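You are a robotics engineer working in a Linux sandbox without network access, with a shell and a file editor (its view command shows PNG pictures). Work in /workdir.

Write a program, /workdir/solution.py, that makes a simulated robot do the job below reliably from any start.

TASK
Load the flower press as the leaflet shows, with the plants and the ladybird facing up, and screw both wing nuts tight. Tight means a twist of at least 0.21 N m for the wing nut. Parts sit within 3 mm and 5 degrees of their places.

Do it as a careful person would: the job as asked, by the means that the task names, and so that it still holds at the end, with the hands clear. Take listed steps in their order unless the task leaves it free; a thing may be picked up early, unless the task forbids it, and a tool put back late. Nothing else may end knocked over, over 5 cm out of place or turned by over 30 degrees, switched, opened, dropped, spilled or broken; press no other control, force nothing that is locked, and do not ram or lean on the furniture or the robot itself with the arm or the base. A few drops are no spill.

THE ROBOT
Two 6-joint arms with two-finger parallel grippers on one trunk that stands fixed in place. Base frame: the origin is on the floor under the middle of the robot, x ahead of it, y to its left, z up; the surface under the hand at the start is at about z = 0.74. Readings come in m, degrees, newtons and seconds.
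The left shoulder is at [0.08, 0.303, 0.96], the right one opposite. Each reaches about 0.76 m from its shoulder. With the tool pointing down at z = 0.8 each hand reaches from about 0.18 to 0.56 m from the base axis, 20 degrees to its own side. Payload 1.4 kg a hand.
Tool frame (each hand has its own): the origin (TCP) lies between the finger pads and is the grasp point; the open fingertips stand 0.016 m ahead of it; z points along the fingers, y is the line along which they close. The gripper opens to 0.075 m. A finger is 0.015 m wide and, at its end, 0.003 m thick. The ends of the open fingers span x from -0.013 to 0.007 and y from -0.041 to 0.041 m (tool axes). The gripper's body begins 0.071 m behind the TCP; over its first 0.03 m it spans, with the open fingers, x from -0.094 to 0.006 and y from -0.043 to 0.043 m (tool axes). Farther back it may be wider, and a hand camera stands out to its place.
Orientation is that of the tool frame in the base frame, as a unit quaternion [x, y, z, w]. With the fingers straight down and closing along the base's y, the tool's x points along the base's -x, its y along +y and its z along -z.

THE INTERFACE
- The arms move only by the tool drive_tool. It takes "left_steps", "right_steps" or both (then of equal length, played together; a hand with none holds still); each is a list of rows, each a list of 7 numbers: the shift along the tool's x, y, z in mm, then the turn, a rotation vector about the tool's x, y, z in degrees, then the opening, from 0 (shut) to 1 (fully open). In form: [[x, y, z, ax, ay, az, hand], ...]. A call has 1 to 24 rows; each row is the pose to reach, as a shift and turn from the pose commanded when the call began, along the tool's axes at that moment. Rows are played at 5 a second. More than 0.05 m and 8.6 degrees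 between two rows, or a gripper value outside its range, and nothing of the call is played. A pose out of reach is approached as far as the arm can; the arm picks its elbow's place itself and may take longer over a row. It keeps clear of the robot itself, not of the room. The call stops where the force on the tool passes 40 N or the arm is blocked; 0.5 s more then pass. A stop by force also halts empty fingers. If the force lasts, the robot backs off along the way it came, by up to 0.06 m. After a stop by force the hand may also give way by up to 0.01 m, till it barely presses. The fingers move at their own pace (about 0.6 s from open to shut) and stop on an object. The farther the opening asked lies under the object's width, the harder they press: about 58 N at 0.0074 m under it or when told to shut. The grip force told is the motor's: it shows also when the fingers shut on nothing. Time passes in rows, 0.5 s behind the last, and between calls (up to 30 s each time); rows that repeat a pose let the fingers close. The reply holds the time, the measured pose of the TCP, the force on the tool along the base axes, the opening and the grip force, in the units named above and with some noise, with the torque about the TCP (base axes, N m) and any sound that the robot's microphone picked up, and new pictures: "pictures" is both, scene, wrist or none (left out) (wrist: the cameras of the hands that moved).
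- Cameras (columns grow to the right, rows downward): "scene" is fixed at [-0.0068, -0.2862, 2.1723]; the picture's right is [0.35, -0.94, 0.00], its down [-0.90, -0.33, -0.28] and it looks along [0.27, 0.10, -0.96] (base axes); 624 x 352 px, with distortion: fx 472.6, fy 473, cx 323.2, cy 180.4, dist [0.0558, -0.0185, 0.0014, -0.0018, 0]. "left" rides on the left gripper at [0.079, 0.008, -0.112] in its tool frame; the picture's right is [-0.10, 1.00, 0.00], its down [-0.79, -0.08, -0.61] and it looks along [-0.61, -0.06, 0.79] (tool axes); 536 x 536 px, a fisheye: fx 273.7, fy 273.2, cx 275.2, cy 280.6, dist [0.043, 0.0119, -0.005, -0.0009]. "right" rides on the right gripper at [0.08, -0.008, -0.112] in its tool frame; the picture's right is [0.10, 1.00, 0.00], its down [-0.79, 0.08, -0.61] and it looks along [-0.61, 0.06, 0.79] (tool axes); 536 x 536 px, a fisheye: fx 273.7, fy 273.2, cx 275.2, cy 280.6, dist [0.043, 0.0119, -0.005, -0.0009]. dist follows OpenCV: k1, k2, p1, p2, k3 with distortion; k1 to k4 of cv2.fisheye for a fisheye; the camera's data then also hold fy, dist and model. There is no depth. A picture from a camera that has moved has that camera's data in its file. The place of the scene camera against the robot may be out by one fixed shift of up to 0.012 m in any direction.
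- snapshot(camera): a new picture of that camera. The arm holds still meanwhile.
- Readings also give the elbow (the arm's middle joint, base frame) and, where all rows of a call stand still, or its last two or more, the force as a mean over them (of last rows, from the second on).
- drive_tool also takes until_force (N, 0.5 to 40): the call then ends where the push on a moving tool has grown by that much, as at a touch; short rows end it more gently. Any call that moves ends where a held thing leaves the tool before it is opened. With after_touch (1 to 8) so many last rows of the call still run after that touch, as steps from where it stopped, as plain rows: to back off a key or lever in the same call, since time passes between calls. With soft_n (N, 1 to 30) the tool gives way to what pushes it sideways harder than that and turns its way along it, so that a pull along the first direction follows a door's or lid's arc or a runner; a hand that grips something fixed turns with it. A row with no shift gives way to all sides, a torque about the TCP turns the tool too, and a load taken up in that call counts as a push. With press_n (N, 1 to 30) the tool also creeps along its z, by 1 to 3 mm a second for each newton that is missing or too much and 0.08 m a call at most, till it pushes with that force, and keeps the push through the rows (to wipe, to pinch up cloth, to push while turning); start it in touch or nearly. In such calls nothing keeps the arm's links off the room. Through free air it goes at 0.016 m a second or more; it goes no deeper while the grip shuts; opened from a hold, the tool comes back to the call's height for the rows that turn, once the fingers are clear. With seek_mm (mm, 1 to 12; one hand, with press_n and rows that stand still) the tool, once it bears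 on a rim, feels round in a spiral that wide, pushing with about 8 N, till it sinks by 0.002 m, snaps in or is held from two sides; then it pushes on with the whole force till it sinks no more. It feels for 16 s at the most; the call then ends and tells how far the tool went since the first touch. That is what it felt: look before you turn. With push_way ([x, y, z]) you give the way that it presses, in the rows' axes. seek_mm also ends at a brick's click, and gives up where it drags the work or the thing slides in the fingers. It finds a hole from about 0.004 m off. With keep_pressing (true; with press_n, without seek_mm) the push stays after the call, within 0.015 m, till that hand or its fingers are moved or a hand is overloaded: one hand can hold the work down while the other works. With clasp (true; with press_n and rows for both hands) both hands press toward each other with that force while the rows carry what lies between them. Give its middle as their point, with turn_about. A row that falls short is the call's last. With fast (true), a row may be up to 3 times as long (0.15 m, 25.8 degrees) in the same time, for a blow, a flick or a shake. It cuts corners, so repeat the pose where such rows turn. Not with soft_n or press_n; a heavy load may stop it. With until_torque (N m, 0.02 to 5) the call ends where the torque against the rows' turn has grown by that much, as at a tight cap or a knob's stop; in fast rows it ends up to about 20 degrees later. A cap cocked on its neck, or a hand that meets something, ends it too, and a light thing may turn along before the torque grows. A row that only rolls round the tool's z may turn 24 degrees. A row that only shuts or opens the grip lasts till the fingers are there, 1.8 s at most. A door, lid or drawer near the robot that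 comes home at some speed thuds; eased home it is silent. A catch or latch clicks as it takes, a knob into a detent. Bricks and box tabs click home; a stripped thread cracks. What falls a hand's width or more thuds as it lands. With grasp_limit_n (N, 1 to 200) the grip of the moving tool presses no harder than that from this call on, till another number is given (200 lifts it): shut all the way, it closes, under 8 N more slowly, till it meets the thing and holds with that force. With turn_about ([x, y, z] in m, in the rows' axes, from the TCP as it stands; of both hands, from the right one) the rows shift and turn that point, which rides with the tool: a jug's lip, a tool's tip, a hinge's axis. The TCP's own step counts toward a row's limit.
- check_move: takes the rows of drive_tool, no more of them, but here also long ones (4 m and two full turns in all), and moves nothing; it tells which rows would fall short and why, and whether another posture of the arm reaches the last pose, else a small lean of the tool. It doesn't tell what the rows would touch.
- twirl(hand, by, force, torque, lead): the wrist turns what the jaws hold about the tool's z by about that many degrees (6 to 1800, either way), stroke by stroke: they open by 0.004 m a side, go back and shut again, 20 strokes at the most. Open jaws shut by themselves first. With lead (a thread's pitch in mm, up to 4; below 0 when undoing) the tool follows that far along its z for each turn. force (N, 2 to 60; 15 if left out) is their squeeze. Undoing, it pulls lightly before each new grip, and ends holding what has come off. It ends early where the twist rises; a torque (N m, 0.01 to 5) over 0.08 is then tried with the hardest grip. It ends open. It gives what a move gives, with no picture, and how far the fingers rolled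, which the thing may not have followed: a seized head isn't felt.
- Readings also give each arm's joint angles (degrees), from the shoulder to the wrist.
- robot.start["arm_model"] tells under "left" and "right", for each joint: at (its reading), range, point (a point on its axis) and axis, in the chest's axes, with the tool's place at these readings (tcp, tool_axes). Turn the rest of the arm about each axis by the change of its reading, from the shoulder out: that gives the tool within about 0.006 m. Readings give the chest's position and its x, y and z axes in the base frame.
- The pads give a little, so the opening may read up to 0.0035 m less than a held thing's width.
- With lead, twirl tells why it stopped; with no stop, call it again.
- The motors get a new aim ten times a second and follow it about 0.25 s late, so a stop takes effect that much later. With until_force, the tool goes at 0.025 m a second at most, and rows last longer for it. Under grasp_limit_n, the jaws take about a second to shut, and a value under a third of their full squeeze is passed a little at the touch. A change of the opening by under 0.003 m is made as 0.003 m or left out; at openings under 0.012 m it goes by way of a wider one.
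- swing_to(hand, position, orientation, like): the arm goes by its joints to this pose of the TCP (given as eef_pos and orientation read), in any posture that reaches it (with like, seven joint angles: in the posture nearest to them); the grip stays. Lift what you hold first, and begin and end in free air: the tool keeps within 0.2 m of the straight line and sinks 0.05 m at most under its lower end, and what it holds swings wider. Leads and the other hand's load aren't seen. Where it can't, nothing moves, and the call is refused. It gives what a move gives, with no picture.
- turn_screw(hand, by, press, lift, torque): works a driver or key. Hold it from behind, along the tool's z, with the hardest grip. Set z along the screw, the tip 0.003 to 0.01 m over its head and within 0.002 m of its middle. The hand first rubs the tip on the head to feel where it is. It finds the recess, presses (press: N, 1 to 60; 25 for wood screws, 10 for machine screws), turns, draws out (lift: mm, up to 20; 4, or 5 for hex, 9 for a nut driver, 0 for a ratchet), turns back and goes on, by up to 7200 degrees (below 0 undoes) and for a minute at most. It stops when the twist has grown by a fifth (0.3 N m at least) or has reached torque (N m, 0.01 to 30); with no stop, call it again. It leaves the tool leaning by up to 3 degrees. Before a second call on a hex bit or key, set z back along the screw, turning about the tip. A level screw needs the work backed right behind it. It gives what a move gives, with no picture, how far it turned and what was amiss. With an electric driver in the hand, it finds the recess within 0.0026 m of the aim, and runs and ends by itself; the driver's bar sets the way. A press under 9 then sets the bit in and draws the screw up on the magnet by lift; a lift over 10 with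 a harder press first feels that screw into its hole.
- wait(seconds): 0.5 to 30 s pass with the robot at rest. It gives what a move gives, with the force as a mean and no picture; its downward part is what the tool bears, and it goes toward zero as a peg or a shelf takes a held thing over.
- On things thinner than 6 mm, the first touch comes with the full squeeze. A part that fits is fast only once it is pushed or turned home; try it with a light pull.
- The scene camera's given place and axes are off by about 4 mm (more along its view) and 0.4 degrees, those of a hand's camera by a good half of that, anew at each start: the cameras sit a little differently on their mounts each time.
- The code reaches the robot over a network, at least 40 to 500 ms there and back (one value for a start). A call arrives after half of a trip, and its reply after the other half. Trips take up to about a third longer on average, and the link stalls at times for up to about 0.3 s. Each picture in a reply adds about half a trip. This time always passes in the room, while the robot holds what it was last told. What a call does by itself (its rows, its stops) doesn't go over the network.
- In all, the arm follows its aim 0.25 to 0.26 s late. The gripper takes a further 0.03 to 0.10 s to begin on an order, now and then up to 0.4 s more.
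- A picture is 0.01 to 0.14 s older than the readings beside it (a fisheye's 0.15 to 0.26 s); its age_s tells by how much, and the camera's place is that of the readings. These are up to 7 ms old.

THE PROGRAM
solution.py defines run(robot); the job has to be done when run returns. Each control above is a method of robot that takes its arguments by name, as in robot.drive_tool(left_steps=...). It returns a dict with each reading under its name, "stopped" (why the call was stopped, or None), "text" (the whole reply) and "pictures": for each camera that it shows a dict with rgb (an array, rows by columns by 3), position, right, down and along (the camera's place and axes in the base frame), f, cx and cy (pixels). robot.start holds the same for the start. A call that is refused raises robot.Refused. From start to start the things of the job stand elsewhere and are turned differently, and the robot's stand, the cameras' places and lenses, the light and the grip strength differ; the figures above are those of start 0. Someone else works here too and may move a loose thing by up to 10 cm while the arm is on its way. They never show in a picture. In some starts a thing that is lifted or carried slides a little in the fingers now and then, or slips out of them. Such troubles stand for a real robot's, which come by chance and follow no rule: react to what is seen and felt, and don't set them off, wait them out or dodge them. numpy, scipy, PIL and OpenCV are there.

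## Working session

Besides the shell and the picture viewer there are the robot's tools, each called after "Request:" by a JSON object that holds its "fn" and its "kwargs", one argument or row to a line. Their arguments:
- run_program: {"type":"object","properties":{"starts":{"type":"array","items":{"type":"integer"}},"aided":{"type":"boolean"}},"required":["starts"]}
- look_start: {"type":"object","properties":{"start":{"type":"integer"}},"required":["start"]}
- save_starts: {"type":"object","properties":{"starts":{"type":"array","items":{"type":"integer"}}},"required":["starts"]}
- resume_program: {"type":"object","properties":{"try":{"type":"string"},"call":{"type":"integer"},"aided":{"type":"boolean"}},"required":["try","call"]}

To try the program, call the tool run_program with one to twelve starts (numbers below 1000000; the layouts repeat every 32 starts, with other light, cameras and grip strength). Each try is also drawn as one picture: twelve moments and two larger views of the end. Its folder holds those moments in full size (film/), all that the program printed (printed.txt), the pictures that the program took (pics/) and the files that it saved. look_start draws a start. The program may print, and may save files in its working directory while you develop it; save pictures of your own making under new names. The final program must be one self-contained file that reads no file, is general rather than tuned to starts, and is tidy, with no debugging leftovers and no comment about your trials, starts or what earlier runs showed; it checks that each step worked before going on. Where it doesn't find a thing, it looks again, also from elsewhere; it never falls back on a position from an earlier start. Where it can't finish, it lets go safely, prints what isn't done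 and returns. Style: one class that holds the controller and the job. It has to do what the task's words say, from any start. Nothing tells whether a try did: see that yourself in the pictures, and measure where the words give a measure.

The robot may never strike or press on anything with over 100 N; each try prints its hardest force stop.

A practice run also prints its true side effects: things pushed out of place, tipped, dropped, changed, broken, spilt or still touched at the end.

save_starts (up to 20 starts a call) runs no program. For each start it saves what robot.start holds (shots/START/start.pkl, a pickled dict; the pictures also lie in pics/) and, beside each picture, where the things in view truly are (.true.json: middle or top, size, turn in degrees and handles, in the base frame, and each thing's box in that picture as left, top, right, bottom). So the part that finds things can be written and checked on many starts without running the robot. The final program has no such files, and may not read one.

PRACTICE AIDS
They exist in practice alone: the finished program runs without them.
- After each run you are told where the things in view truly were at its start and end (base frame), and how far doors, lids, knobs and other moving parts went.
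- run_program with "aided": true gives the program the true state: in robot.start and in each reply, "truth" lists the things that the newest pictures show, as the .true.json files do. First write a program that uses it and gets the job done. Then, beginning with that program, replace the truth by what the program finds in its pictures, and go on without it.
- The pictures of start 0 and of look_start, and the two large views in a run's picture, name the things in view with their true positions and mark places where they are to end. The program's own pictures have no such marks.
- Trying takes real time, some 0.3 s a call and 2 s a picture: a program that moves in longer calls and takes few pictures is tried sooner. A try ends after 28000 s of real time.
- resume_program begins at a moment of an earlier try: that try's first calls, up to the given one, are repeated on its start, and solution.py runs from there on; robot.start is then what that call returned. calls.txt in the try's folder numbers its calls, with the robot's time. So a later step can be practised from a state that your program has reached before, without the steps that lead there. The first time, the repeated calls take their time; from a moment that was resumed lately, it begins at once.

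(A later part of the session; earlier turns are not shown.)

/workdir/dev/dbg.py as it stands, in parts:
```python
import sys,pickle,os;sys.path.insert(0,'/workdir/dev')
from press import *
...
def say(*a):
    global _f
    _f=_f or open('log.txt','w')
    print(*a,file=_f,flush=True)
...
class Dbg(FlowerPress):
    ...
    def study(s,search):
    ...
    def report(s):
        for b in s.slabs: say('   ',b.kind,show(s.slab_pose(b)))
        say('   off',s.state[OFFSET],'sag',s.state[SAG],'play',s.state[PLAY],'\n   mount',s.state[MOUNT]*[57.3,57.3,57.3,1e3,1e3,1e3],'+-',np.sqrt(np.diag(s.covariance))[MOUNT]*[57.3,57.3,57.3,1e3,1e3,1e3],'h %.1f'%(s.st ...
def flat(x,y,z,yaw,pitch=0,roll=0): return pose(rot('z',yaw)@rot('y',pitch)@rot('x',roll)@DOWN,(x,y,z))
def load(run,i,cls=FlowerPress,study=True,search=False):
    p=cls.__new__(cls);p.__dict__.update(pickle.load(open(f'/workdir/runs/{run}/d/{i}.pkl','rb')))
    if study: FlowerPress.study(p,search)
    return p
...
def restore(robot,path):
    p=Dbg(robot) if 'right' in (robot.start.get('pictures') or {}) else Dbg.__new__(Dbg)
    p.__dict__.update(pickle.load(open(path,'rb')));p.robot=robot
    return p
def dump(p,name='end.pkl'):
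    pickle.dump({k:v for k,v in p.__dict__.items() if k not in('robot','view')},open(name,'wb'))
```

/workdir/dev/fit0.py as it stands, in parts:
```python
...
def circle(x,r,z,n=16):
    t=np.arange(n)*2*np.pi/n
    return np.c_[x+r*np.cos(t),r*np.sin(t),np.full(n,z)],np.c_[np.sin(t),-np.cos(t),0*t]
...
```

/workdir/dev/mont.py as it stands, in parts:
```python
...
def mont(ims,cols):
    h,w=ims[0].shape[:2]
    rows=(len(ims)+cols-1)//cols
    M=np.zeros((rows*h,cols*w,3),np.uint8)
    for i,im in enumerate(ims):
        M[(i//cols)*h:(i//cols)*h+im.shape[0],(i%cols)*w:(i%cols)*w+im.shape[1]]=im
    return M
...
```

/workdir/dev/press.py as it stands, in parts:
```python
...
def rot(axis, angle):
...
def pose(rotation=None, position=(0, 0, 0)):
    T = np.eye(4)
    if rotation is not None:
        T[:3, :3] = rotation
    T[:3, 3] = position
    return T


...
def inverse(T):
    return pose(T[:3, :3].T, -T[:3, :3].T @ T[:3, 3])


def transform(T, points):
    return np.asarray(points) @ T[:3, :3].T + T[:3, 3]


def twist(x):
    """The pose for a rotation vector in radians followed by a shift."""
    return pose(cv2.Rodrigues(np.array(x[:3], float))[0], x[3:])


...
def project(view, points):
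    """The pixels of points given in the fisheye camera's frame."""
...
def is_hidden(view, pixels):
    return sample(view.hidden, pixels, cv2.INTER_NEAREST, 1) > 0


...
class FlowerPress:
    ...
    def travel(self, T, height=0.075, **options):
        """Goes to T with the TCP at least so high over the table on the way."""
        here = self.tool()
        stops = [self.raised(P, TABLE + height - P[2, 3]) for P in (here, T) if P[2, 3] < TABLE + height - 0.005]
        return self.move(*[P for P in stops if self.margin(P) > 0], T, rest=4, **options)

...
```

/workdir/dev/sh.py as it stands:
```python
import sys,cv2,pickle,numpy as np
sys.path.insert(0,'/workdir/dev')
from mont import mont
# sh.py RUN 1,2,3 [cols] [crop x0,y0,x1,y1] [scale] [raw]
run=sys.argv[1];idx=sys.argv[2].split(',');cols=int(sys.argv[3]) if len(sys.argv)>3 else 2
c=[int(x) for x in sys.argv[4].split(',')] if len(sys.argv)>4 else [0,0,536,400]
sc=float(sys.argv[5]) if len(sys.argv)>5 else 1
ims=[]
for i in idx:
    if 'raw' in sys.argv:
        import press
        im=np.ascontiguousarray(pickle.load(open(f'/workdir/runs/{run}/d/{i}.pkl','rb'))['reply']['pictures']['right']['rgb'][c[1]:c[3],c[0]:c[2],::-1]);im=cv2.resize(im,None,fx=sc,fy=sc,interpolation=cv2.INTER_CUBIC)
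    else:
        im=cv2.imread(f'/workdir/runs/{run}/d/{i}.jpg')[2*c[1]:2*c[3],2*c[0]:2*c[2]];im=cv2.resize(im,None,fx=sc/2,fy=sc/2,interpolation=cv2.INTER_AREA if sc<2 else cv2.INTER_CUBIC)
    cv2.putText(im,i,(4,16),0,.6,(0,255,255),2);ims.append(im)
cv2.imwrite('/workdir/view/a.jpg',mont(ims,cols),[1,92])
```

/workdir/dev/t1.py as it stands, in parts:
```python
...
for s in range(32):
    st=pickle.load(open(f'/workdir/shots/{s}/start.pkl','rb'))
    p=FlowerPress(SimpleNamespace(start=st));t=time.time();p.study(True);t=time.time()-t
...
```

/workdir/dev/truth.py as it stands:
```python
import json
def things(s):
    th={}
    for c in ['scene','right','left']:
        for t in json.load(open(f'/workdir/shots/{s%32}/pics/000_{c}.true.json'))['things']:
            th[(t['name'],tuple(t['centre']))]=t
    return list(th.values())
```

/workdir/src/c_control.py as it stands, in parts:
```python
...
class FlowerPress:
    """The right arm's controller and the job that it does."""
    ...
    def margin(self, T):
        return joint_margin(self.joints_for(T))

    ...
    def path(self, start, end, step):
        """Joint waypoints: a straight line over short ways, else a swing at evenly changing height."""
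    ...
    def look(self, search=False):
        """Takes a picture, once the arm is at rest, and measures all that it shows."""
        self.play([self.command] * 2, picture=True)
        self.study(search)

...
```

View /workdir/view/a.jpg

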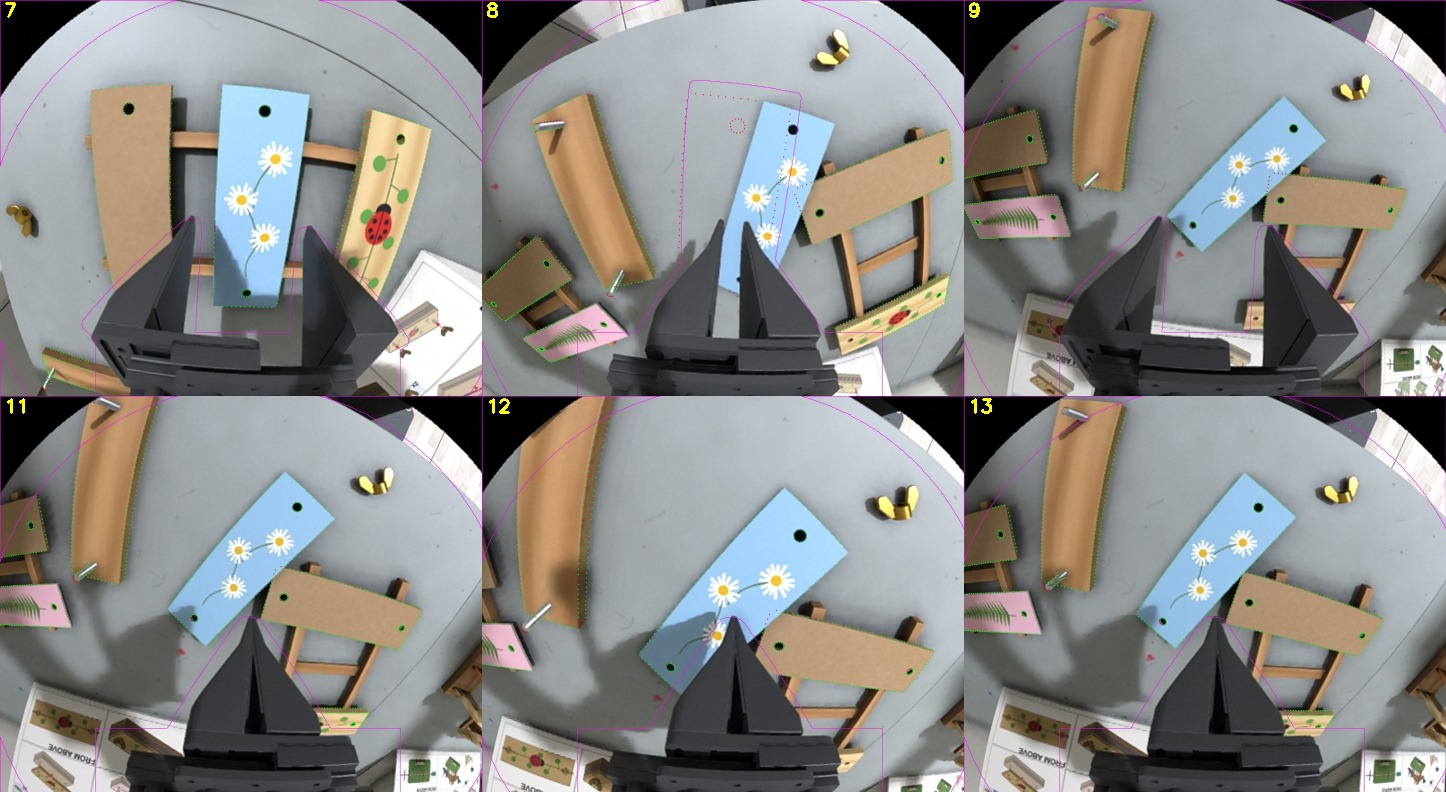

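```bash
cd /workdir && python - <<'E'
import pickle,json
L=[l for l in pickle.load(open('runs/005_start0/log.pkl','rb')) if l['r'].get('pictures')]
for i,l in enumerate(L): print(i,l['tag'],l['r']['right_eef_pos'])
import sys;sys.path.insert(0,'dev')
from truth import things
for t in things(0):
    if 'nut' in t['name'] or 'press' in t['name']: print(t)
E
cat dev/mont.py
```

```text
0  [0.4262, -0.2857, 0.9031]
1  [0.4337, -0.2857, 0.8387]
2  [0.4269, -0.2856, 0.797]
3  [0.4283, -0.2837, 0.8236]
4  [0.4316, -0.2558, 0.8111]
5  [0.3022, -0.5553, 0.8628]
6  [0.366, -0.5735, 0.7802]
7  [0.3581, -0.5704, 0.7661]
8  [0.3147, -0.5311, 0.783]
9  [0.2878, -0.6236, 0.7789]
10  [0.2875, -0.5964, 0.7669]
11  [0.348, -0.504, 0.8517]
12  [0.4057, -0.4665, 0.7936]
13  [0.4351, -0.4625, 0.7927]
14  [0.4397, -0.2982, 0.8537]
15  [0.44, -0.0383, 0.8362]
{'name': 'flower press base', 'centre': [0.423, -0.284, 0.762], 'size': [0.165, 0.054, 0.045], 'yaw': 166.0, 'tilt': 0, 'foot_top_z': [0.74, 0.785], 'box': [-46, 231, 2, 313]}
{'name': 'wing nut', 'centre': [0.588, -0.135, 0.747], 'size': [0.033, 0.014, 0.018], 'yaw': -91.0, 'tilt': 90, 'foot_top_z': [0.74, 0.754], 'box': [49, 329, 61, 338]}
{'name': 'wing nut', 'centre': [0.302, -0.557, 0.747], 'size': [0.033, 0.014, 0.018], 'yaw': -14.0, 'tilt': 90, 'foot_top_z': [0.74, 0.754]}
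import pickle,numpy as np,cv2,sys
def mont(ims,cols):
    h,w=ims[0].shape[:2]
    rows=(len(ims)+cols-1)//cols
    M=np.zeros((rows*h,cols*w,3),np.uint8)
    for i,im in enumerate(ims):
        M[(i//cols)*h:(i//cols)*h+im.shape[0],(i%cols)*w:(i%cols)*w+im.shape[1]]=im
    return M
if __name__=='__main__':
  for part in range(3):
    ims=[]
    for s in range(part*12,min(32,part*12+12)):
        st=pickle.load(open(f'shots/{s}/start.pkl','rb'))
        im=st['pictures']['scene']['rgb'][:,:,::-1].copy()
        cv2.putText(im,str(s),(5,25),0,0.9,(0,0,255),2)
        ims.append(im)
    cv2.imwrite(f'view/scenes{part}.jpg',mont(ims,3),[1,90])
```

```bash
cd /workdir && cat > solution.py <<'E'
import sys;sys.path.insert(0,'/workdir/dev')
from dbg import *
import traceback
def run(robot):
    p=restore(robot,'/workdir/runs/017_start0/end.pkl')
    p.verbose=False
    N=np.array([0.311,-0.557,0])
    p.travel(flat(.36,-.5,.85,-40),grip=1.0);p.look()
    for yaw,off,z,pitch in((-14,.035,.775,0),(-60,.035,.775,0),(-104,.035,.775,0),(-140,.035,.775,0),(30,.035,.775,0),(70,.035,.775,0),(76,.0,.775,-30),(-104,.0,.775,-30),(-14,0,.775,-30),(-104,0.01,.775,25)):
        T=flat(*(N+rot('z',yaw)[:,0]*off)[:2],z,yaw,pitch)
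        if p.margin(T)<1: say('skip',yaw);continue
        p.travel(T);p.look();say(yaw,off,z,pitch)
    p.travel(flat(.36,-.5,.85,-40));p.look()
    p.report();dump(p);print(p.stack,p.calls,p.n)
E
```

```text
(no output)
```

Request:
{"fn": "resume_program", "kwargs": {
  "try": "017_start0",
  "call": 168
}}

```text
start 0: the program ran to its end; ended at 474 s after 25 calls; force stops 0; side effects: none; picture: runs/018_start0/film.png
truly, at the start (base frame, m): flower press base middle [0.423, -0.284, 0.762], turned 166.0 degrees; daisy blotter middle [0.424, -0.038, 0.753], turned -100.0 degrees; corrugated card middle [0.411, -0.466, 0.754], turned -79.0 degrees; fern blotter middle [0.5, -0.449, 0.753], turned -79.0 degrees; corrugated card middle [0.335, -0.022, 0.754], turned -100.0 degrees; ladybird board middle [0.512, -0.054, 0.756], turned -100.0 degrees; wing nut middle [0.588, -0.135, 0.747], turned -91.0 degrees; wing nut middle [0.302, -0.557, 0.747], turned -14.0 degrees; stubby screwdriver middle [0.283, 0.271, 0.792], turned 86.0 degrees; cross screw middle [0.283, 0.33, 0.752], turned 110.0 degrees; cross screw middle [0.283, 0.37, 0.752], turned 90.0 degrees; fittings stand middle [0.283, 0.379, 0.758], turned -90.0 degrees; name plate middle [0.283, 0.475, 0.762], turned -90.0 degrees; dinosaur stand middle [0.414, 0.42, 0.748], turned -90.0 degrees; orange rib middle [0.428, 0.185, 0.793], turned 0.0 degrees; tail spike piece middle [0.382, 0.185, 0.768], turned 0.0 degrees
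truly, at the end (base frame, m): flower press base middle [0.424, -0.283, 0.762], turned 166.0 degrees; daisy blotter middle [0.423, -0.283, 0.755], turned 165.0 degrees; corrugated card middle [0.425, -0.283, 0.759], turned 165.0 degrees; fern blotter middle [0.424, -0.283, 0.762], turned 166.0 degrees; corrugated card middle [0.423, -0.283, 0.766], turned 166.0 degrees; ladybird board middle [0.424, -0.283, 0.772], turned 166.0 degrees; wing nut middle [0.588, -0.135, 0.747], turned -91.0 degrees; wing nut middle [0.311, -0.608, 0.746], turned 5.0 degrees; drying rest middle [0.455, -0.458, 0.746], turned -79.0 degrees; stubby screwdriver middle [0.283, 0.271, 0.792], turned 86.0 degrees; cross screw middle [0.283, 0.33, 0.752], turned 110.0 degrees; cross screw middle [0.283, 0.37, 0.752], turned 90.0 degrees; fittings stand middle [0.283, 0.379, 0.758], turned -90.0 degrees; name plate middle [0.283, 0.475, 0.762], turned -90.0 degrees; dinosaur stand middle [0.414, 0.42, 0.748], turned -90.0 degrees; orange rib middle [0.428, 0.185, 0.793], turned 0.0 degrees
['daisy', 'card', 'fern', 'card', 'ladybird'] 193 46
```

```bash
cd /workdir && cat runs/018_start0/log.txt | cut -c1-150 | head -30; python dev/sh.py 018_start0 36,37,38,39,40,41,42,43,44,45,46 4 60,0,476,380 0.85 raw
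```

```text
PIC 36 call 170 base:True(1.00,0)
PIC 37 call 172 base:None
-14 0.035 0.775 0
PIC 38 call 174 base:None
-60 0.035 0.775 0
PIC 39 call 176 base:None
-104 0.035 0.775 0
PIC 40 call 178 base:None
-140 0.035 0.775 0
PIC 41 call 181 base:None
30 0.035 0.775 0
PIC 42 call 183 base:None
70 0.035 0.775 0
skip 76
PIC 43 call 186 base:None
-104 0.0 0.775 -30
PIC 44 call 189 base:True(0.94,1)
-14 0 0.775 -30
PIC 45 call 191 base:None
-104 0.01 0.775 25
PIC 46 call 193 base:True(1.00,0)
    base (431.4 -284.2 740.0 | h-14.43 rx0.00 ry-0.00)
   off [-0.53 -0.90  1.23 -3.27 -1.46 -3.01] sag [ 0.00  0.14  0.12  0.72  1.03  0.00] play [-0.15 -0.04 -0.04 -0.05 -0.08  0.01] 
   mount [-0.23 -0.14 -0.05 -0.90  0.62  0.55] +- [ 0.09  0.18  0.22  0.64  0.73  0.97] h -1.1 lag [-0.26 -1.41 -0.90 -0.56 -0.68 -0.49] [ 0.31  0.99 
```

View /workdir/view/a.jpg

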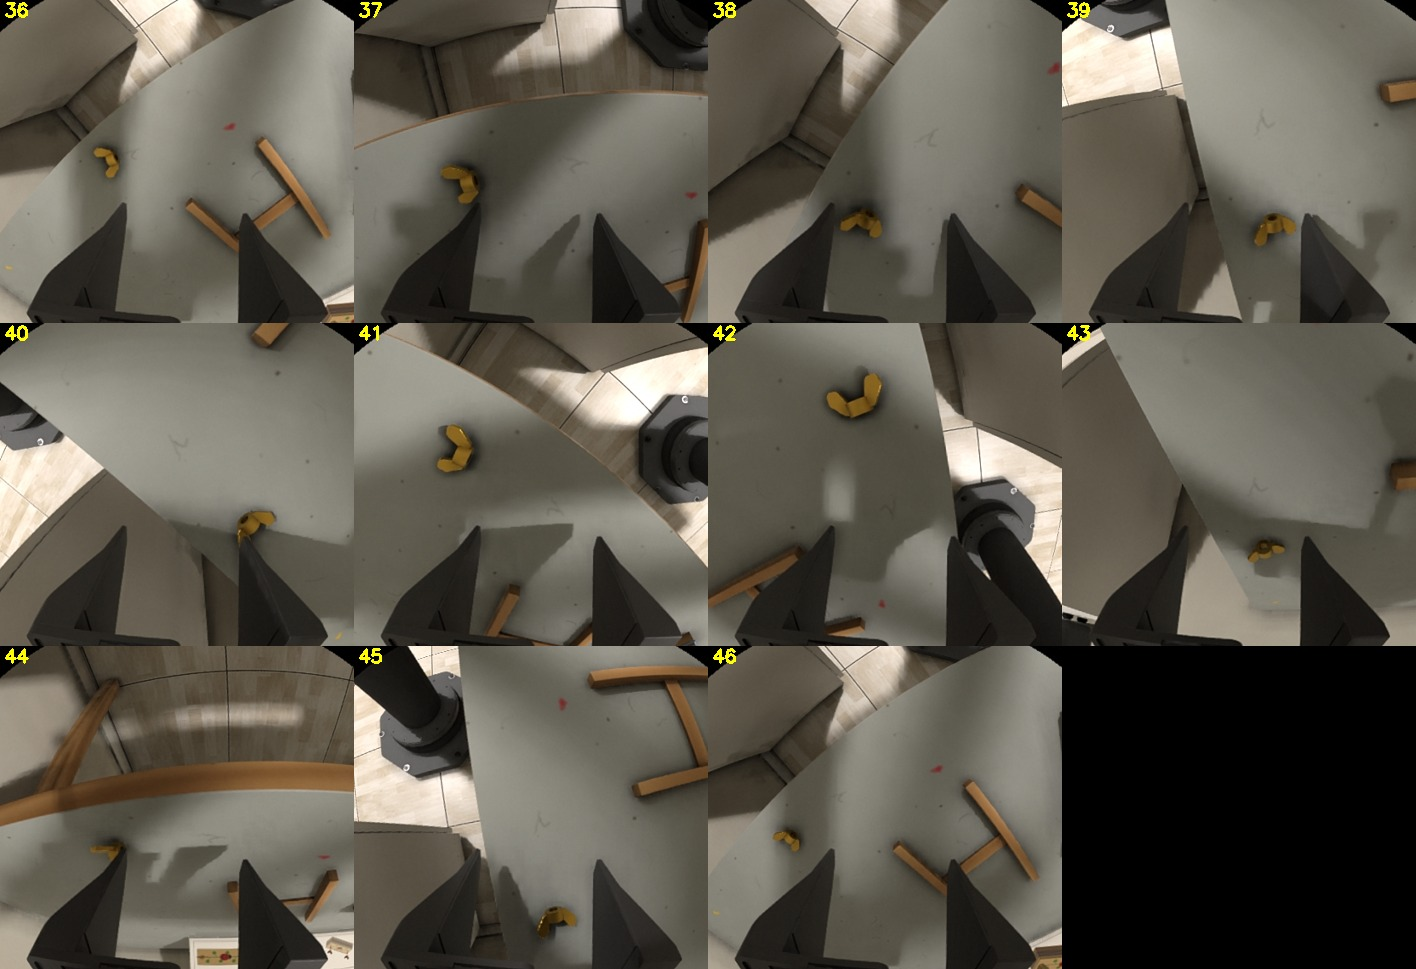

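```bash
cd /workdir && cat > dev/n1.py <<'E'
from dbg import *
from mont import mont
ims=[]
for i in range(36,47):
    p=load('018_start0',i)
    v=p.view
    c=v.colour-v.grey
    m=((c[...,1]<-0.5)&(c[...,0]>0.1)&(c[...,0]<0.5)&(v.hidden==0)).astype(np.uint8)
    n,lab,st,ce=cv2.connectedComponentsWithStats(m)
    u=project(v,transform(inverse(v.camera),[[0.32,-0.608,0.747]]))[0]
    k=1+np.argmin(np.linalg.norm(ce[1:]-u,axis=1)-np.minimum(st[1:,4],100)*.3)
    x,y=np.round(ce[k]).astype(int)
    rgb=p.reply['pictures']['right']['rgb']
    im=cv2.resize(np.ascontiguousarray(rgb[y-40:y+40,x-40:x+40,::-1]),None,fx=4.5,fy=4.5,interpolation=cv2.INTER_CUBIC)
    im=np.clip(im*1.6,0,255).astype(np.uint8)
    cv2.putText(im,str(i),(4,16),0,.6,(0,255,255),2);ims.append(im)
    print(i,st[k,4],np.median(c[lab==k],axis=0),np.percentile(c[lab==k][:,1],[5,95]),np.median(rgb[lab==k],axis=0),u,ce[k])
cv2.imwrite('../view/a.jpg',mont(ims,4))
E
cd dev && python n1.py
```

```text
36 506 [ 0.26 -0.83] [-0.98 -0.56] [ 133.00  100.00   34.50] [ 157.49  229.39] [ 187.39  187.94]
37 1032 [ 0.27 -0.88] [-1.01 -0.56] [ 97.00  71.00  22.00] [ 192.30  217.10] [ 188.21  213.97]
38 904 [ 0.27 -0.87] [-1.00 -0.55] [ 85.00  60.50  19.00] [ 246.88  260.60] [ 241.94  261.12]
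39 872 [ 0.27 -0.87] [-0.98 -0.57] [ 99.00  72.00  24.00] [ 311.45  263.90] [ 307.89  267.27]
40 777 [ 0.27 -0.87] [-0.99 -0.55] [ 109.00   81.00   28.00] [ 355.69  234.76] [ 358.20  234.54]
41 1231 [ 0.26 -0.88] [-0.97 -0.56] [ 129.00   96.00   31.00] [ 183.44  153.94] [ 180.68  149.95]
42 1598 [ 0.25 -0.87] [-0.94 -0.56] [ 121.00   90.00   29.00] [ 233.86   93.28] [ 235.32   89.25]
43 503 [ 0.25 -0.73] [-0.98 -0.54] [ 72.00  53.00  19.00] [ 300.29  265.18] [ 298.68  266.59]
44 256 [ 0.27 -0.77] [-1.05 -0.54] [ 86.00  61.00  20.00] [ 194.94  240.38] [ 187.89  237.65]
45 743 [ 0.27 -0.87] [-1.03 -0.54] [ 68.00  49.00  16.00] [ 299.07  318.34] [ 296.13  321.96]
46 367 [ 0.26 -0.84] [-1.07 -0.56] [ 113.00   84.00   28.00] [ 156.56  226.58] [ 154.97  226.33]
```

View /workdir/view/a.jpg

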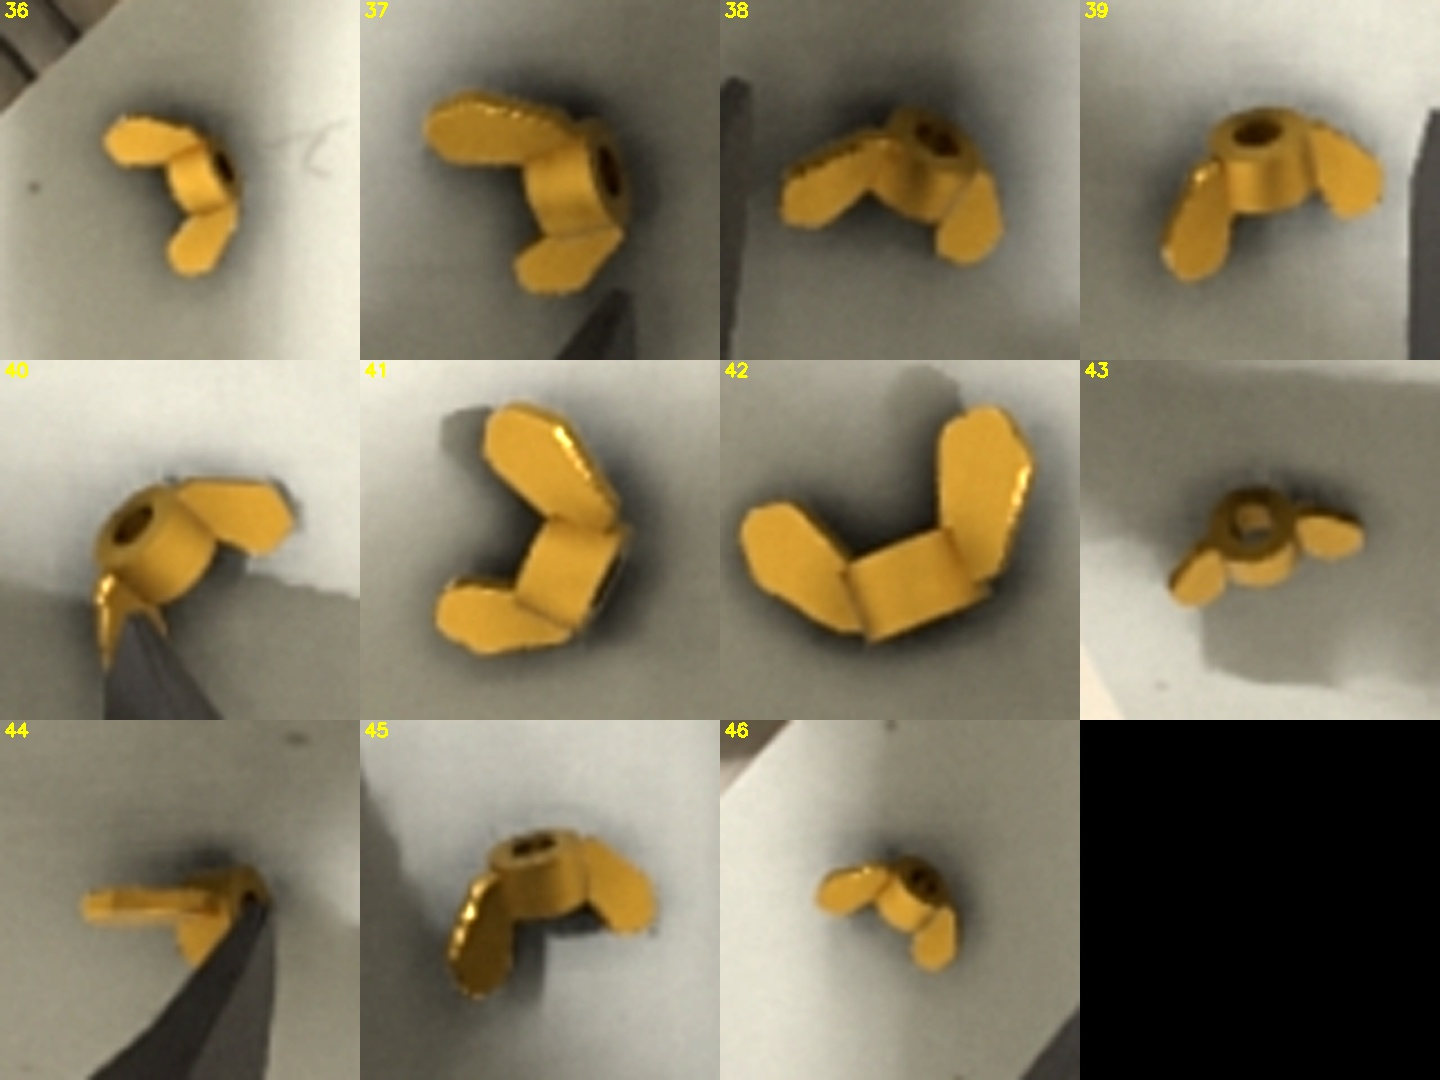

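```bash
cd /workdir && cat > dev/n2.py <<'E'
from dbg import *
from mont import mont
from scipy.optimize import least_squares
V=[]
for i in (37,38,39,40,41,42,43,45):
    p=load('018_start0',i);v=p.view
    rgb=np.asarray(p.reply['pictures']['right']['rgb'],np.float32)
    u=project(v,transform(inverse(v.camera),[[0.32,-0.608,0.747]]))[0]
    x,y=np.round(u).astype(int);S=6
    roi=cv2.resize(rgb[y-45:y+45,x-45:x+45],None,fx=S,fy=S,interpolation=cv2.INTER_CUBIC)
    g=roi[...,1]-roi[...,2]*np.exp(-v.grey[1])   # linear yellow amount
    g=cv2.GaussianBlur(g,(0,0),2)
    loc=cv2.dilate(g,np.ones((19,19),np.uint8))
    m=((g>0.5*loc)&(g>9)).astype(np.uint8)
    cs,_=cv2.findContours(m,cv2.RETR_EXTERNAL,1);c=max(cs,key=len)[::6,0]
    c=(c+.5)/S-.5+[x-45,y-45]
    c=c[~is_hidden(v,c[None])[0]]
    V.append((v,c,roi,(x-45,y-45)))
def bodies(s):
    r,h,t=s[:3];P=s[3:].reshape(-1,2)
    a=np.arange(24)*np.pi/12
    hub=np.concatenate([np.c_[r*np.cos(a),r*np.sin(a),0*a+z] for z in(0,h)])
    w=np.concatenate([np.c_[P[:,0],0*P[:,0]+y,P[:,1]] for y in(-t,t)])
    return [b*1e-3 for b in(hub,w,w*[-1,1,1])]
def hulls(v,T,B):
    out=[]
    for b in B:
        u=project(v,transform(inverse(v.camera)@T,b));out.append(u[cv2.convexHull(u.astype(np.float32),returnPoints=False)[:,0]])
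    return out
def sdf(H,c):
    d=[]
    for u in H:
        e=np.roll(u,-1,0)-u;n=np.c_[e[:,1],-e[:,0]]/np.linalg.norm(e,axis=1)[:,None]
        d.append((c@n.T-(u*n).sum(1)).max(1))
    return np.min(d,0)
s0=np.r_[7,8,1.3, 6,1, 12,5.5, 16,11.5, 16.5,14.5, 15,17, 12,18, 8.5,14, 6,8.5]
T0=pose(rot('z',5)@rot('x',90),(0.32,-0.600,0.747))
def res(x):
    T=T0@twist(x[:6]*[1,1,1,1e-3,1e-3,1e-3]);o=x[6:6+2*len(V)].reshape(-1,2);B=bodies(x[6+2*len(V):])
    return np.concatenate([sdf(hulls(v,T,B),c+oo) for (v,c,_,_),oo in zip(V,o)]+[o.ravel()*.3,(x[6+2*len(V):]-s0)*.3])
x=np.r_[np.zeros(6+2*len(V)),s0]
x=least_squares(res,x,loss='soft_l1',f_scale=.4,diff_step=None,max_nfev=60).x
T=T0@twist(x[:6]*[1,1,1,1e-3,1e-3,1e-3]);s=x[6+2*len(V):];o=x[6:6+2*len(V)].reshape(-1,2)
print(T,o,s[:3],s[3:].reshape(-1,2).T,np.median(abs(res(x))),min(transform(T,b)[:,2].min() for b in bodies(s))*1e3,sep='\n')
ims=[]
for (v,c,roi,org),oo in zip(V,o):
    im=np.clip(roi[...,::-1]*1.5,0,255).astype(np.uint8).copy()
    for u in hulls(v,T,bodies(s)): cv2.polylines(im,[np.round((u-oo-org+.5)*6-.5).astype(np.int32)],True,(255,0,0),1)
    for u in c: cv2.circle(im,tuple(np.round((u-org+.5)*6-.5).astype(int)),1,(0,0,255),-1)
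    ims.append(im[90:450,90:450])
cv2.imwrite('../view/a.jpg',mont(ims,4))
E
cd dev && time python n2.py
```

```text
[[ 0.95  0.29  0.10  0.32]
 [ 0.08  0.08 -0.99 -0.60]
 [-0.30  0.95  0.06  0.75]
 [ 0.00  0.00  0.00  1.00]]
[[-1.19  1.01]
 [-0.42  0.89]
 [-0.21  0.59]
 [-0.70 -0.14]
 [ 0.98 -1.32]
 [ 1.88 -0.40]
 [-0.57  0.78]
 [ 0.40  0.35]]
[ 6.71  8.37  1.06]
[[  6.09   9.51  16.07  15.74  14.30  11.17   8.82   5.14]
 [  0.78   2.21  10.67  15.43  17.51  17.70  16.57   8.49]]
0.17865817085309743
742.3227001856357
real	0m2.485s
user	0m3.034s
sys	0m0.240s
```

View /workdir/view/a.jpg

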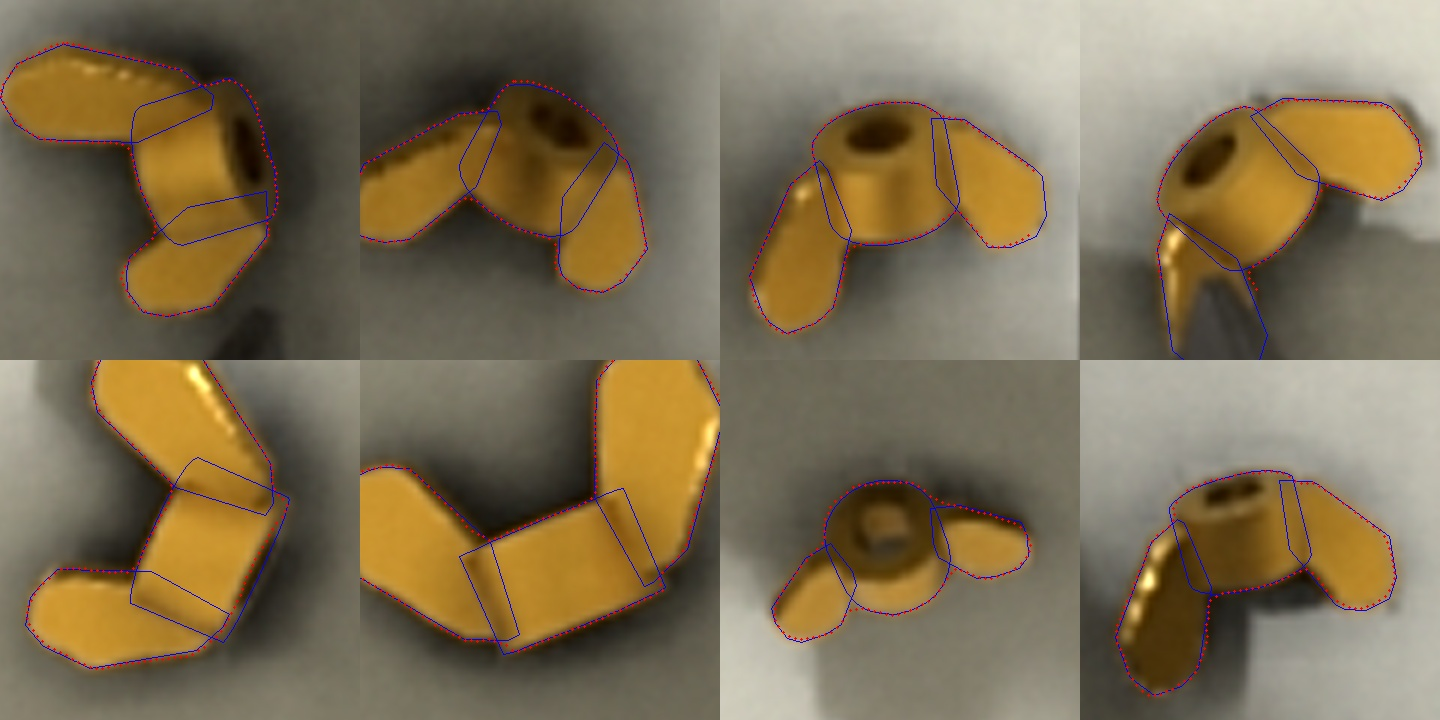

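```bash
cd /workdir && cat > dev/n3.py <<'E'
from dbg import *
from mont import mont
import json
class R: pass
ims=[]
for s in range(32):
    r=R();r.start=pickle.load(open(f'/workdir/shots/{s}/start.pkl','rb'))
    p=FlowerPress(r);p.study(False);v=p.view
    rgb=r.start['pictures']['right']['rgb']
    for t in json.load(open(f'/workdir/shots/{s}/pics/000_right.true.json'))['things']:
        if t['name']=='wing nut' and 'box' in t:
            b=t['box'];x,y=(b[0]+b[2])//2,(b[1]+b[3])//2
            if not(22<x<514 and 22<y<514) or v.hidden[y,x]: continue
            c=(v.colour-v.grey)[y-22:y+22,x-22:x+22]
            m=c[...,1]<-0.35
            if m.sum()<10: continue
            print(s,m.sum(),np.median(c[m],axis=0),np.percentile(c[m][:,1],[10,90]),np.percentile(c[m][:,0],[10,90]),v.grey)
            im=cv2.resize(np.ascontiguousarray(rgb[y-22:y+22,x-22:x+22,::-1]),None,fx=4,fy=4,interpolation=cv2.INTER_CUBIC)
            cv2.putText(im,str(s),(4,16),0,.6,(0,255,255),2);ims.append(im)
cv2.imwrite('../view/a.jpg',mont(ims,8))
E
cd dev && python n3.py
```

```text
0 304 [ 0.25 -0.75] [-0.92 -0.42] [ 0.17  0.29] [ 0.02 -0.08]
1 202 [ 0.23 -0.67] [-0.85 -0.41] [ 0.17  0.26] [ 0.01 -0.03]
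1 275 [ 0.25 -0.73] [-0.92 -0.43] [ 0.17  0.31] [ 0.01 -0.03]
2 130 [ 0.22 -0.61] [-0.89 -0.39] [ 0.16  0.28] [-0.01 -0.06]
2 49 [ 0.22 -0.51] [-0.80 -0.38] [ 0.18  0.29] [-0.01 -0.06]
3 128 [ 0.22 -0.64] [-0.83 -0.43] [ 0.17  0.26] [-0.06 -0.01]
4 66 [ 0.21 -0.52] [-0.75 -0.39] [ 0.18  0.25] [-0.03 -0.05]
4 65 [ 0.21 -0.51] [-0.59 -0.39] [ 0.18  0.23] [-0.03 -0.05]
5 138 [ 0.20 -0.58] [-0.75 -0.40] [ 0.13  0.25] [-0.00 -0.04]
5 150 [ 0.24 -0.68] [-0.86 -0.43] [ 0.18  0.29] [-0.00 -0.04]
7 177 [ 0.22 -0.62] [-0.79 -0.42] [ 0.17  0.24] [-0.03  0.00]
7 191 [ 0.24 -0.67] [-0.85 -0.42] [ 0.18  0.27] [-0.03  0.00]
8 69 [ 0.21 -0.51] [-0.67 -0.39] [ 0.17  0.25] [-0.03 -0.00]
8 68 [ 0.22 -0.50] [-0.68 -0.37] [ 0.18  0.26] [-0.03 -0.00]
9 127 [ 0.22 -0.60] [-0.84 -0.39] [ 0.16  0.27] [-0.02 -0.02]
9 96 [ 0.22 -0.59] [-0.74 -0.40] [ 0.17  0.26] [-0.02 -0.02]
10 56 [ 0.18 -0.46] [-0.53 -0.38] [ 0.15  0.21] [-0.02 -0.04]
11 162 [ 0.21 -0.60] [-0.79 -0.42] [ 0.16  0.26] [-0.02 -0.06]
11 107 [ 0.20 -0.56] [-0.70 -0.39] [ 0.16  0.24] [-0.02 -0.06]
12 122 [ 0.22 -0.60] [-0.73 -0.40] [ 0.17  0.24] [-0.10  0.03]
12 100 [ 0.22 -0.60] [-0.81 -0.41] [ 0.17  0.26] [-0.10  0.03]
13 133 [ 0.23 -0.62] [-0.75 -0.39] [ 0.17  0.26] [-0.08  0.01]
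14 155 [ 0.23 -0.62] [-0.97 -0.39] [ 0.17  0.32] [ 0.03 -0.03]
15 222 [ 0.23 -0.71] [-0.89 -0.43] [ 0.17  0.27] [-0.05 -0.04]
15 68 [ 0.23 -0.57] [-0.84 -0.39] [ 0.18  0.27] [-0.05 -0.04]
16 100 [ 0.21 -0.56] [-0.82 -0.38] [ 0.17  0.28] [-0.03 -0.00]
16 188 [ 0.23 -0.68] [-0.83 -0.42] [ 0.17  0.26] [-0.03 -0.00]
17 148 [ 0.20 -0.56] [-0.75 -0.39] [ 0.16  0.25] [-0.07 -0.02]
18 68 [ 0.21 -0.52] [-0.73 -0.38] [ 0.17  0.27] [-0.05  0.02]
18 27 [ 0.20 -0.52] [-0.64 -0.40] [ 0.18  0.22] [-0.05  0.02]
19 138 [ 0.20 -0.58] [-0.79 -0.39] [ 0.16  0.25] [-0.04 -0.04]
20 102 [ 0.23 -0.57] [-0.72 -0.40] [ 0.18  0.27] [ 0.00 -0.02]
21 204 [ 0.25 -0.72] [-0.87 -0.44] [ 0.19  0.28] [-0.05  0.01]
21 181 [ 0.24 -0.66] [-0.82 -0.41] [ 0.18  0.27] [-0.05  0.01]
22 87 [ 0.21 -0.58] [-0.74 -0.41] [ 0.16  0.24] [-0.05 -0.02]
22 75 [ 0.21 -0.55] [-0.72 -0.39] [ 0.16  0.24] [-0.05 -0.02]
23 128 [ 0.23 -0.62] [-1.03 -0.40] [ 0.17  0.31] [-0.02 -0.01]
24 211 [ 0.23 -0.66] [-0.86 -0.43] [ 0.18  0.26] [ 0.05 -0.04]
24 283 [ 0.22 -0.66] [-0.86 -0.39] [ 0.16  0.27] [ 0.05 -0.04]
25 175 [ 0.22 -0.65] [-0.86 -0.43] [ 0.16  0.26] [-0.04 -0.03]
25 184 [ 0.24 -0.71] [-0.96 -0.41] [ 0.16  0.30] [-0.04 -0.03]
26 67 [ 0.22 -0.51] [-0.73 -0.39] [ 0.18  0.27] [-0.02  0.00]
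26 121 [ 0.21 -0.56] [-0.69 -0.39] [ 0.17  0.24] [-0.02  0.00]
27 140 [ 0.24 -0.64] [-0.82 -0.42] [ 0.18  0.27] [-0.08  0.02]
27 101 [ 0.21 -0.45] [-0.62 -0.36] [ 0.16  0.32] [-0.08  0.02]
28 119 [ 0.23 -0.63] [-0.81 -0.40] [ 0.17  0.26] [-0.06 -0.02]
28 151 [ 0.23 -0.65] [-0.87 -0.42] [ 0.17  0.27] [-0.06 -0.02]
29 55 [ 0.19 -0.47] [-0.56 -0.36] [ 0.17  0.22] [-0.04 -0.02]
30 175 [ 0.24 -0.68] [-0.86 -0.43] [ 0.17  0.28] [-0.05 -0.05]
30 120 [ 0.21 -0.58] [-0.77 -0.40] [ 0.16  0.24] [-0.05 -0.05]
31 30 [ 0.19 -0.50] [-0.68 -0.37] [ 0.16  0.22] [-0.04 -0.02]
```

View /workdir/view/a.jpg

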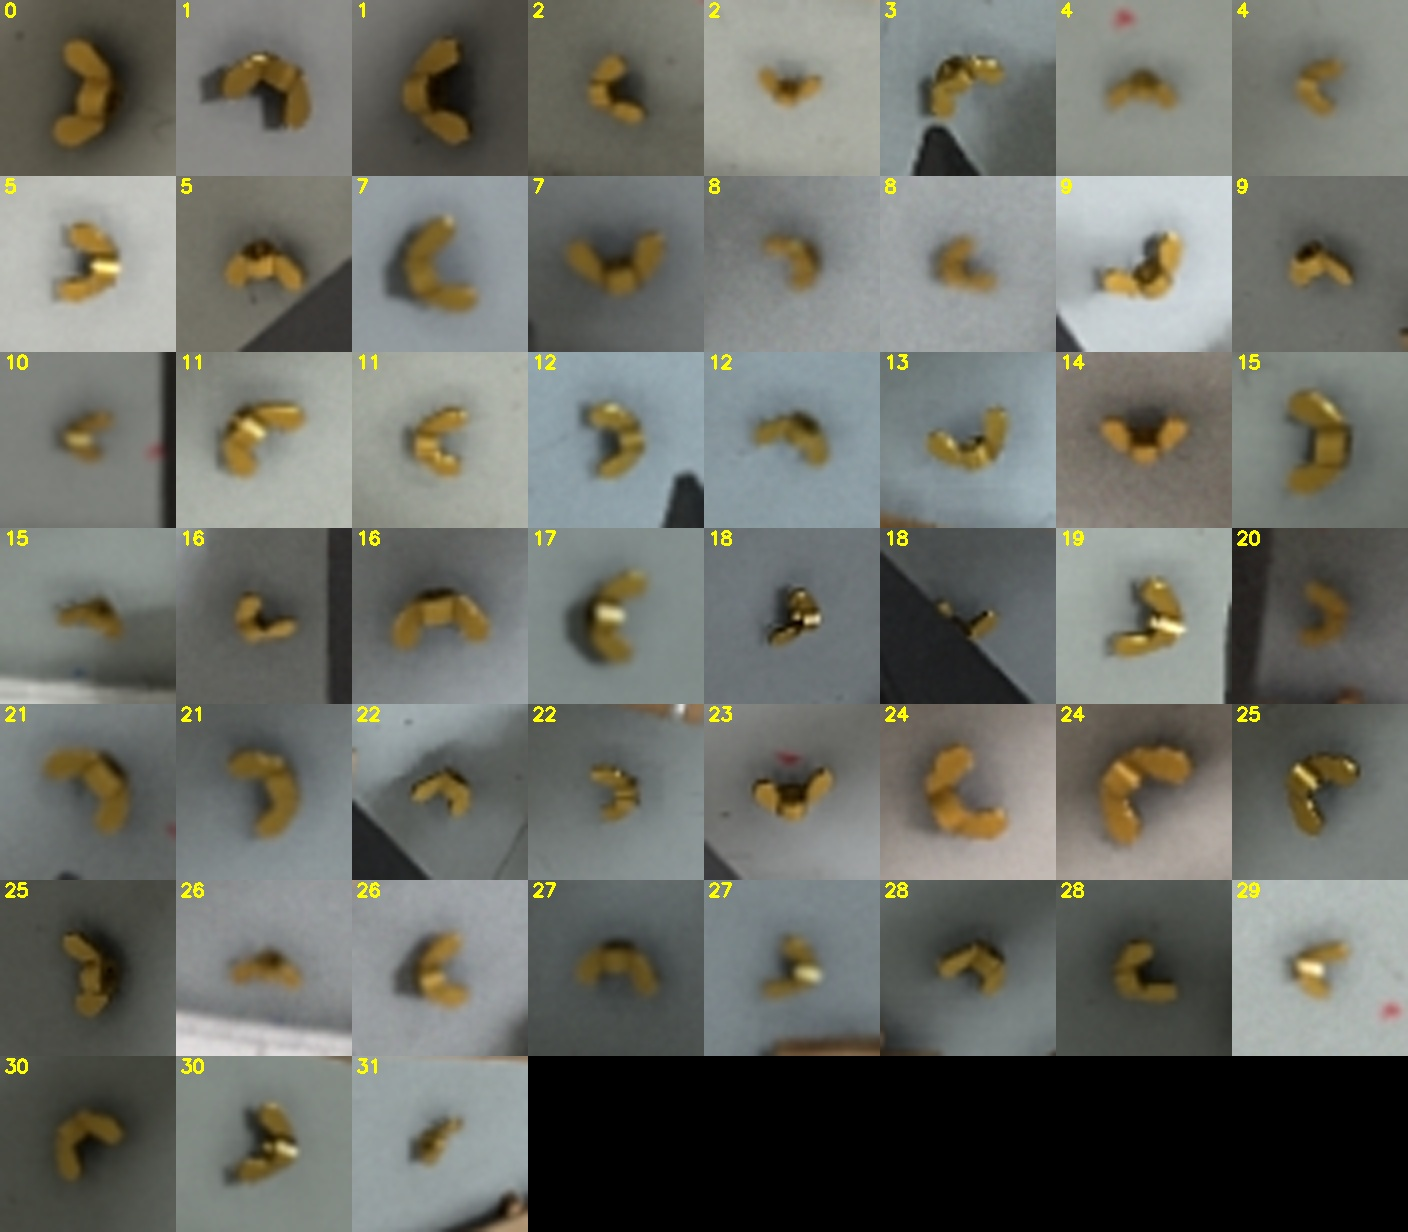

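```bash
cd /workdir && python - <<'E'
import sys;sys.path.insert(0,'dev')
from truth import things
import numpy as np
for s in range(32):
    T=things(s)
    L=[t for t in T if t['centre'][2]>0.82 and t['centre'][1]<0.1]
    far=max(t['centre'][0] for t in T if t['centre'][1]<0.1 and t['centre'][2]<0.8)
    n=[t['centre'][:2] for t in T if t['name']=='wing nut']
    d=[t for t in T if t['name']=='name plate']
    print(s,[(t['name'],t['centre'],t['size'],t['yaw'],t['tilt']) for t in L],far,n,d and d[0]['centre'][0])
E
python - <<'E'
import sys;sys.path.insert(0,'/workdir/dev')
import cv2,pickle
from mont import mont
ims=[]
for s in (19,20,26,15,31,27):
    im=pickle.load(open(f'/workdir/shots/{s}/start.pkl','rb'))['pictures']['scene']['rgb'][:,:,::-1].copy();cv2.putText(im,str(s),(5,25),0,.9,(0,0,255),2);ims.append(im)
cv2.imwrite('/workdir/view/a.jpg',mont(ims,2))
E
```

```text
0 [] 0.588 [[0.588, -0.135], [0.302, -0.557]] 0.283
1 [('flower press leaflet', [0.705, -0.33, 0.873], [0.42, 0.193, 0.265], -85.0, 0)] 0.546 [[0.285, -0.207], [0.3, -0.582]] []
2 [] 0.627 [[0.441, -0.483], [0.603, -0.313]] 0.333
3 [] 0.51 [[0.431, -0.233], [0.51, -0.228]] []
4 [] 0.534 [[0.534, -0.22], [0.507, -0.347]] 0.233
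5 [] 0.597 [[0.373, -0.35], [0.413, -0.529]] 0.333
6 [] 0.601 [[0.511, -0.195], [0.565, -0.231]] 0.333
7 [] 0.598 [[0.368, -0.286], [0.429, -0.387]] 0.333
8 [] 0.621 [[0.498, -0.37], [0.482, -0.266]] 0.333
9 [] 0.649 [[0.364, -0.124], [0.465, -0.597]] []
10 [] 0.606 [[0.525, -0.23], [0.579, -0.272]] 0.333
11 [] 0.526 [[0.336, -0.318], [0.418, -0.345]] 0.283
12 [] 0.617 [[0.42, -0.241], [0.495, -0.313]] 0.333
13 [] 0.587 [[0.587, -0.466], [0.345, -0.341]] []
14 [] 0.606 [[0.397, -0.613], [0.356, -0.528]] 0.333
15 [] 0.617 [[0.332, -0.512], [0.617, -0.352]] []
16 [] 0.524 [[0.524, -0.183], [0.318, -0.345]] []
17 [] 0.635 [[0.308, -0.215], [0.47, -0.263]] 0.283
18 [] 0.62 [[0.371, -0.282], [0.367, -0.408]] 0.333
19 [] 0.679 [[0.385, -0.223], [0.679, -0.311]] 0.333
20 [] 0.651 [[0.636, -0.202], [0.487, -0.439]] 0.383
21 [] 0.555 [[0.323, -0.472], [0.349, -0.387]] 0.283
22 [] 0.607 [[0.411, -0.049], [0.508, -0.364]] []
23 [] 0.574 [[0.355, -0.439], [0.338, -0.521]] 0.283
24 [] 0.489 [[0.287, -0.299], [0.244, -0.46]] []
25 [] 0.623 [[0.289, -0.517], [0.317, -0.609]] 0.233
26 [] 0.625 [[0.625, -0.364], [0.414, -0.233]] []
27 [] 0.622 [[0.353, -0.545], [0.462, -0.292]] 0.333
28 [] 0.531 [[0.327, -0.392], [0.387, -0.6]] 0.283
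29 [] 0.619 [[0.444, -0.22], [0.566, -0.273]] 0.333
30 [] 0.548 [[0.324, -0.594], [0.307, -0.168]] []
31 [('radio', [-0.05, -0.748, 0.896], [0.26, 0.086, 0.192], 180.0, 0)] 0.68 [[0.42, -0.139], [0.566, -0.379]] 0.383
```

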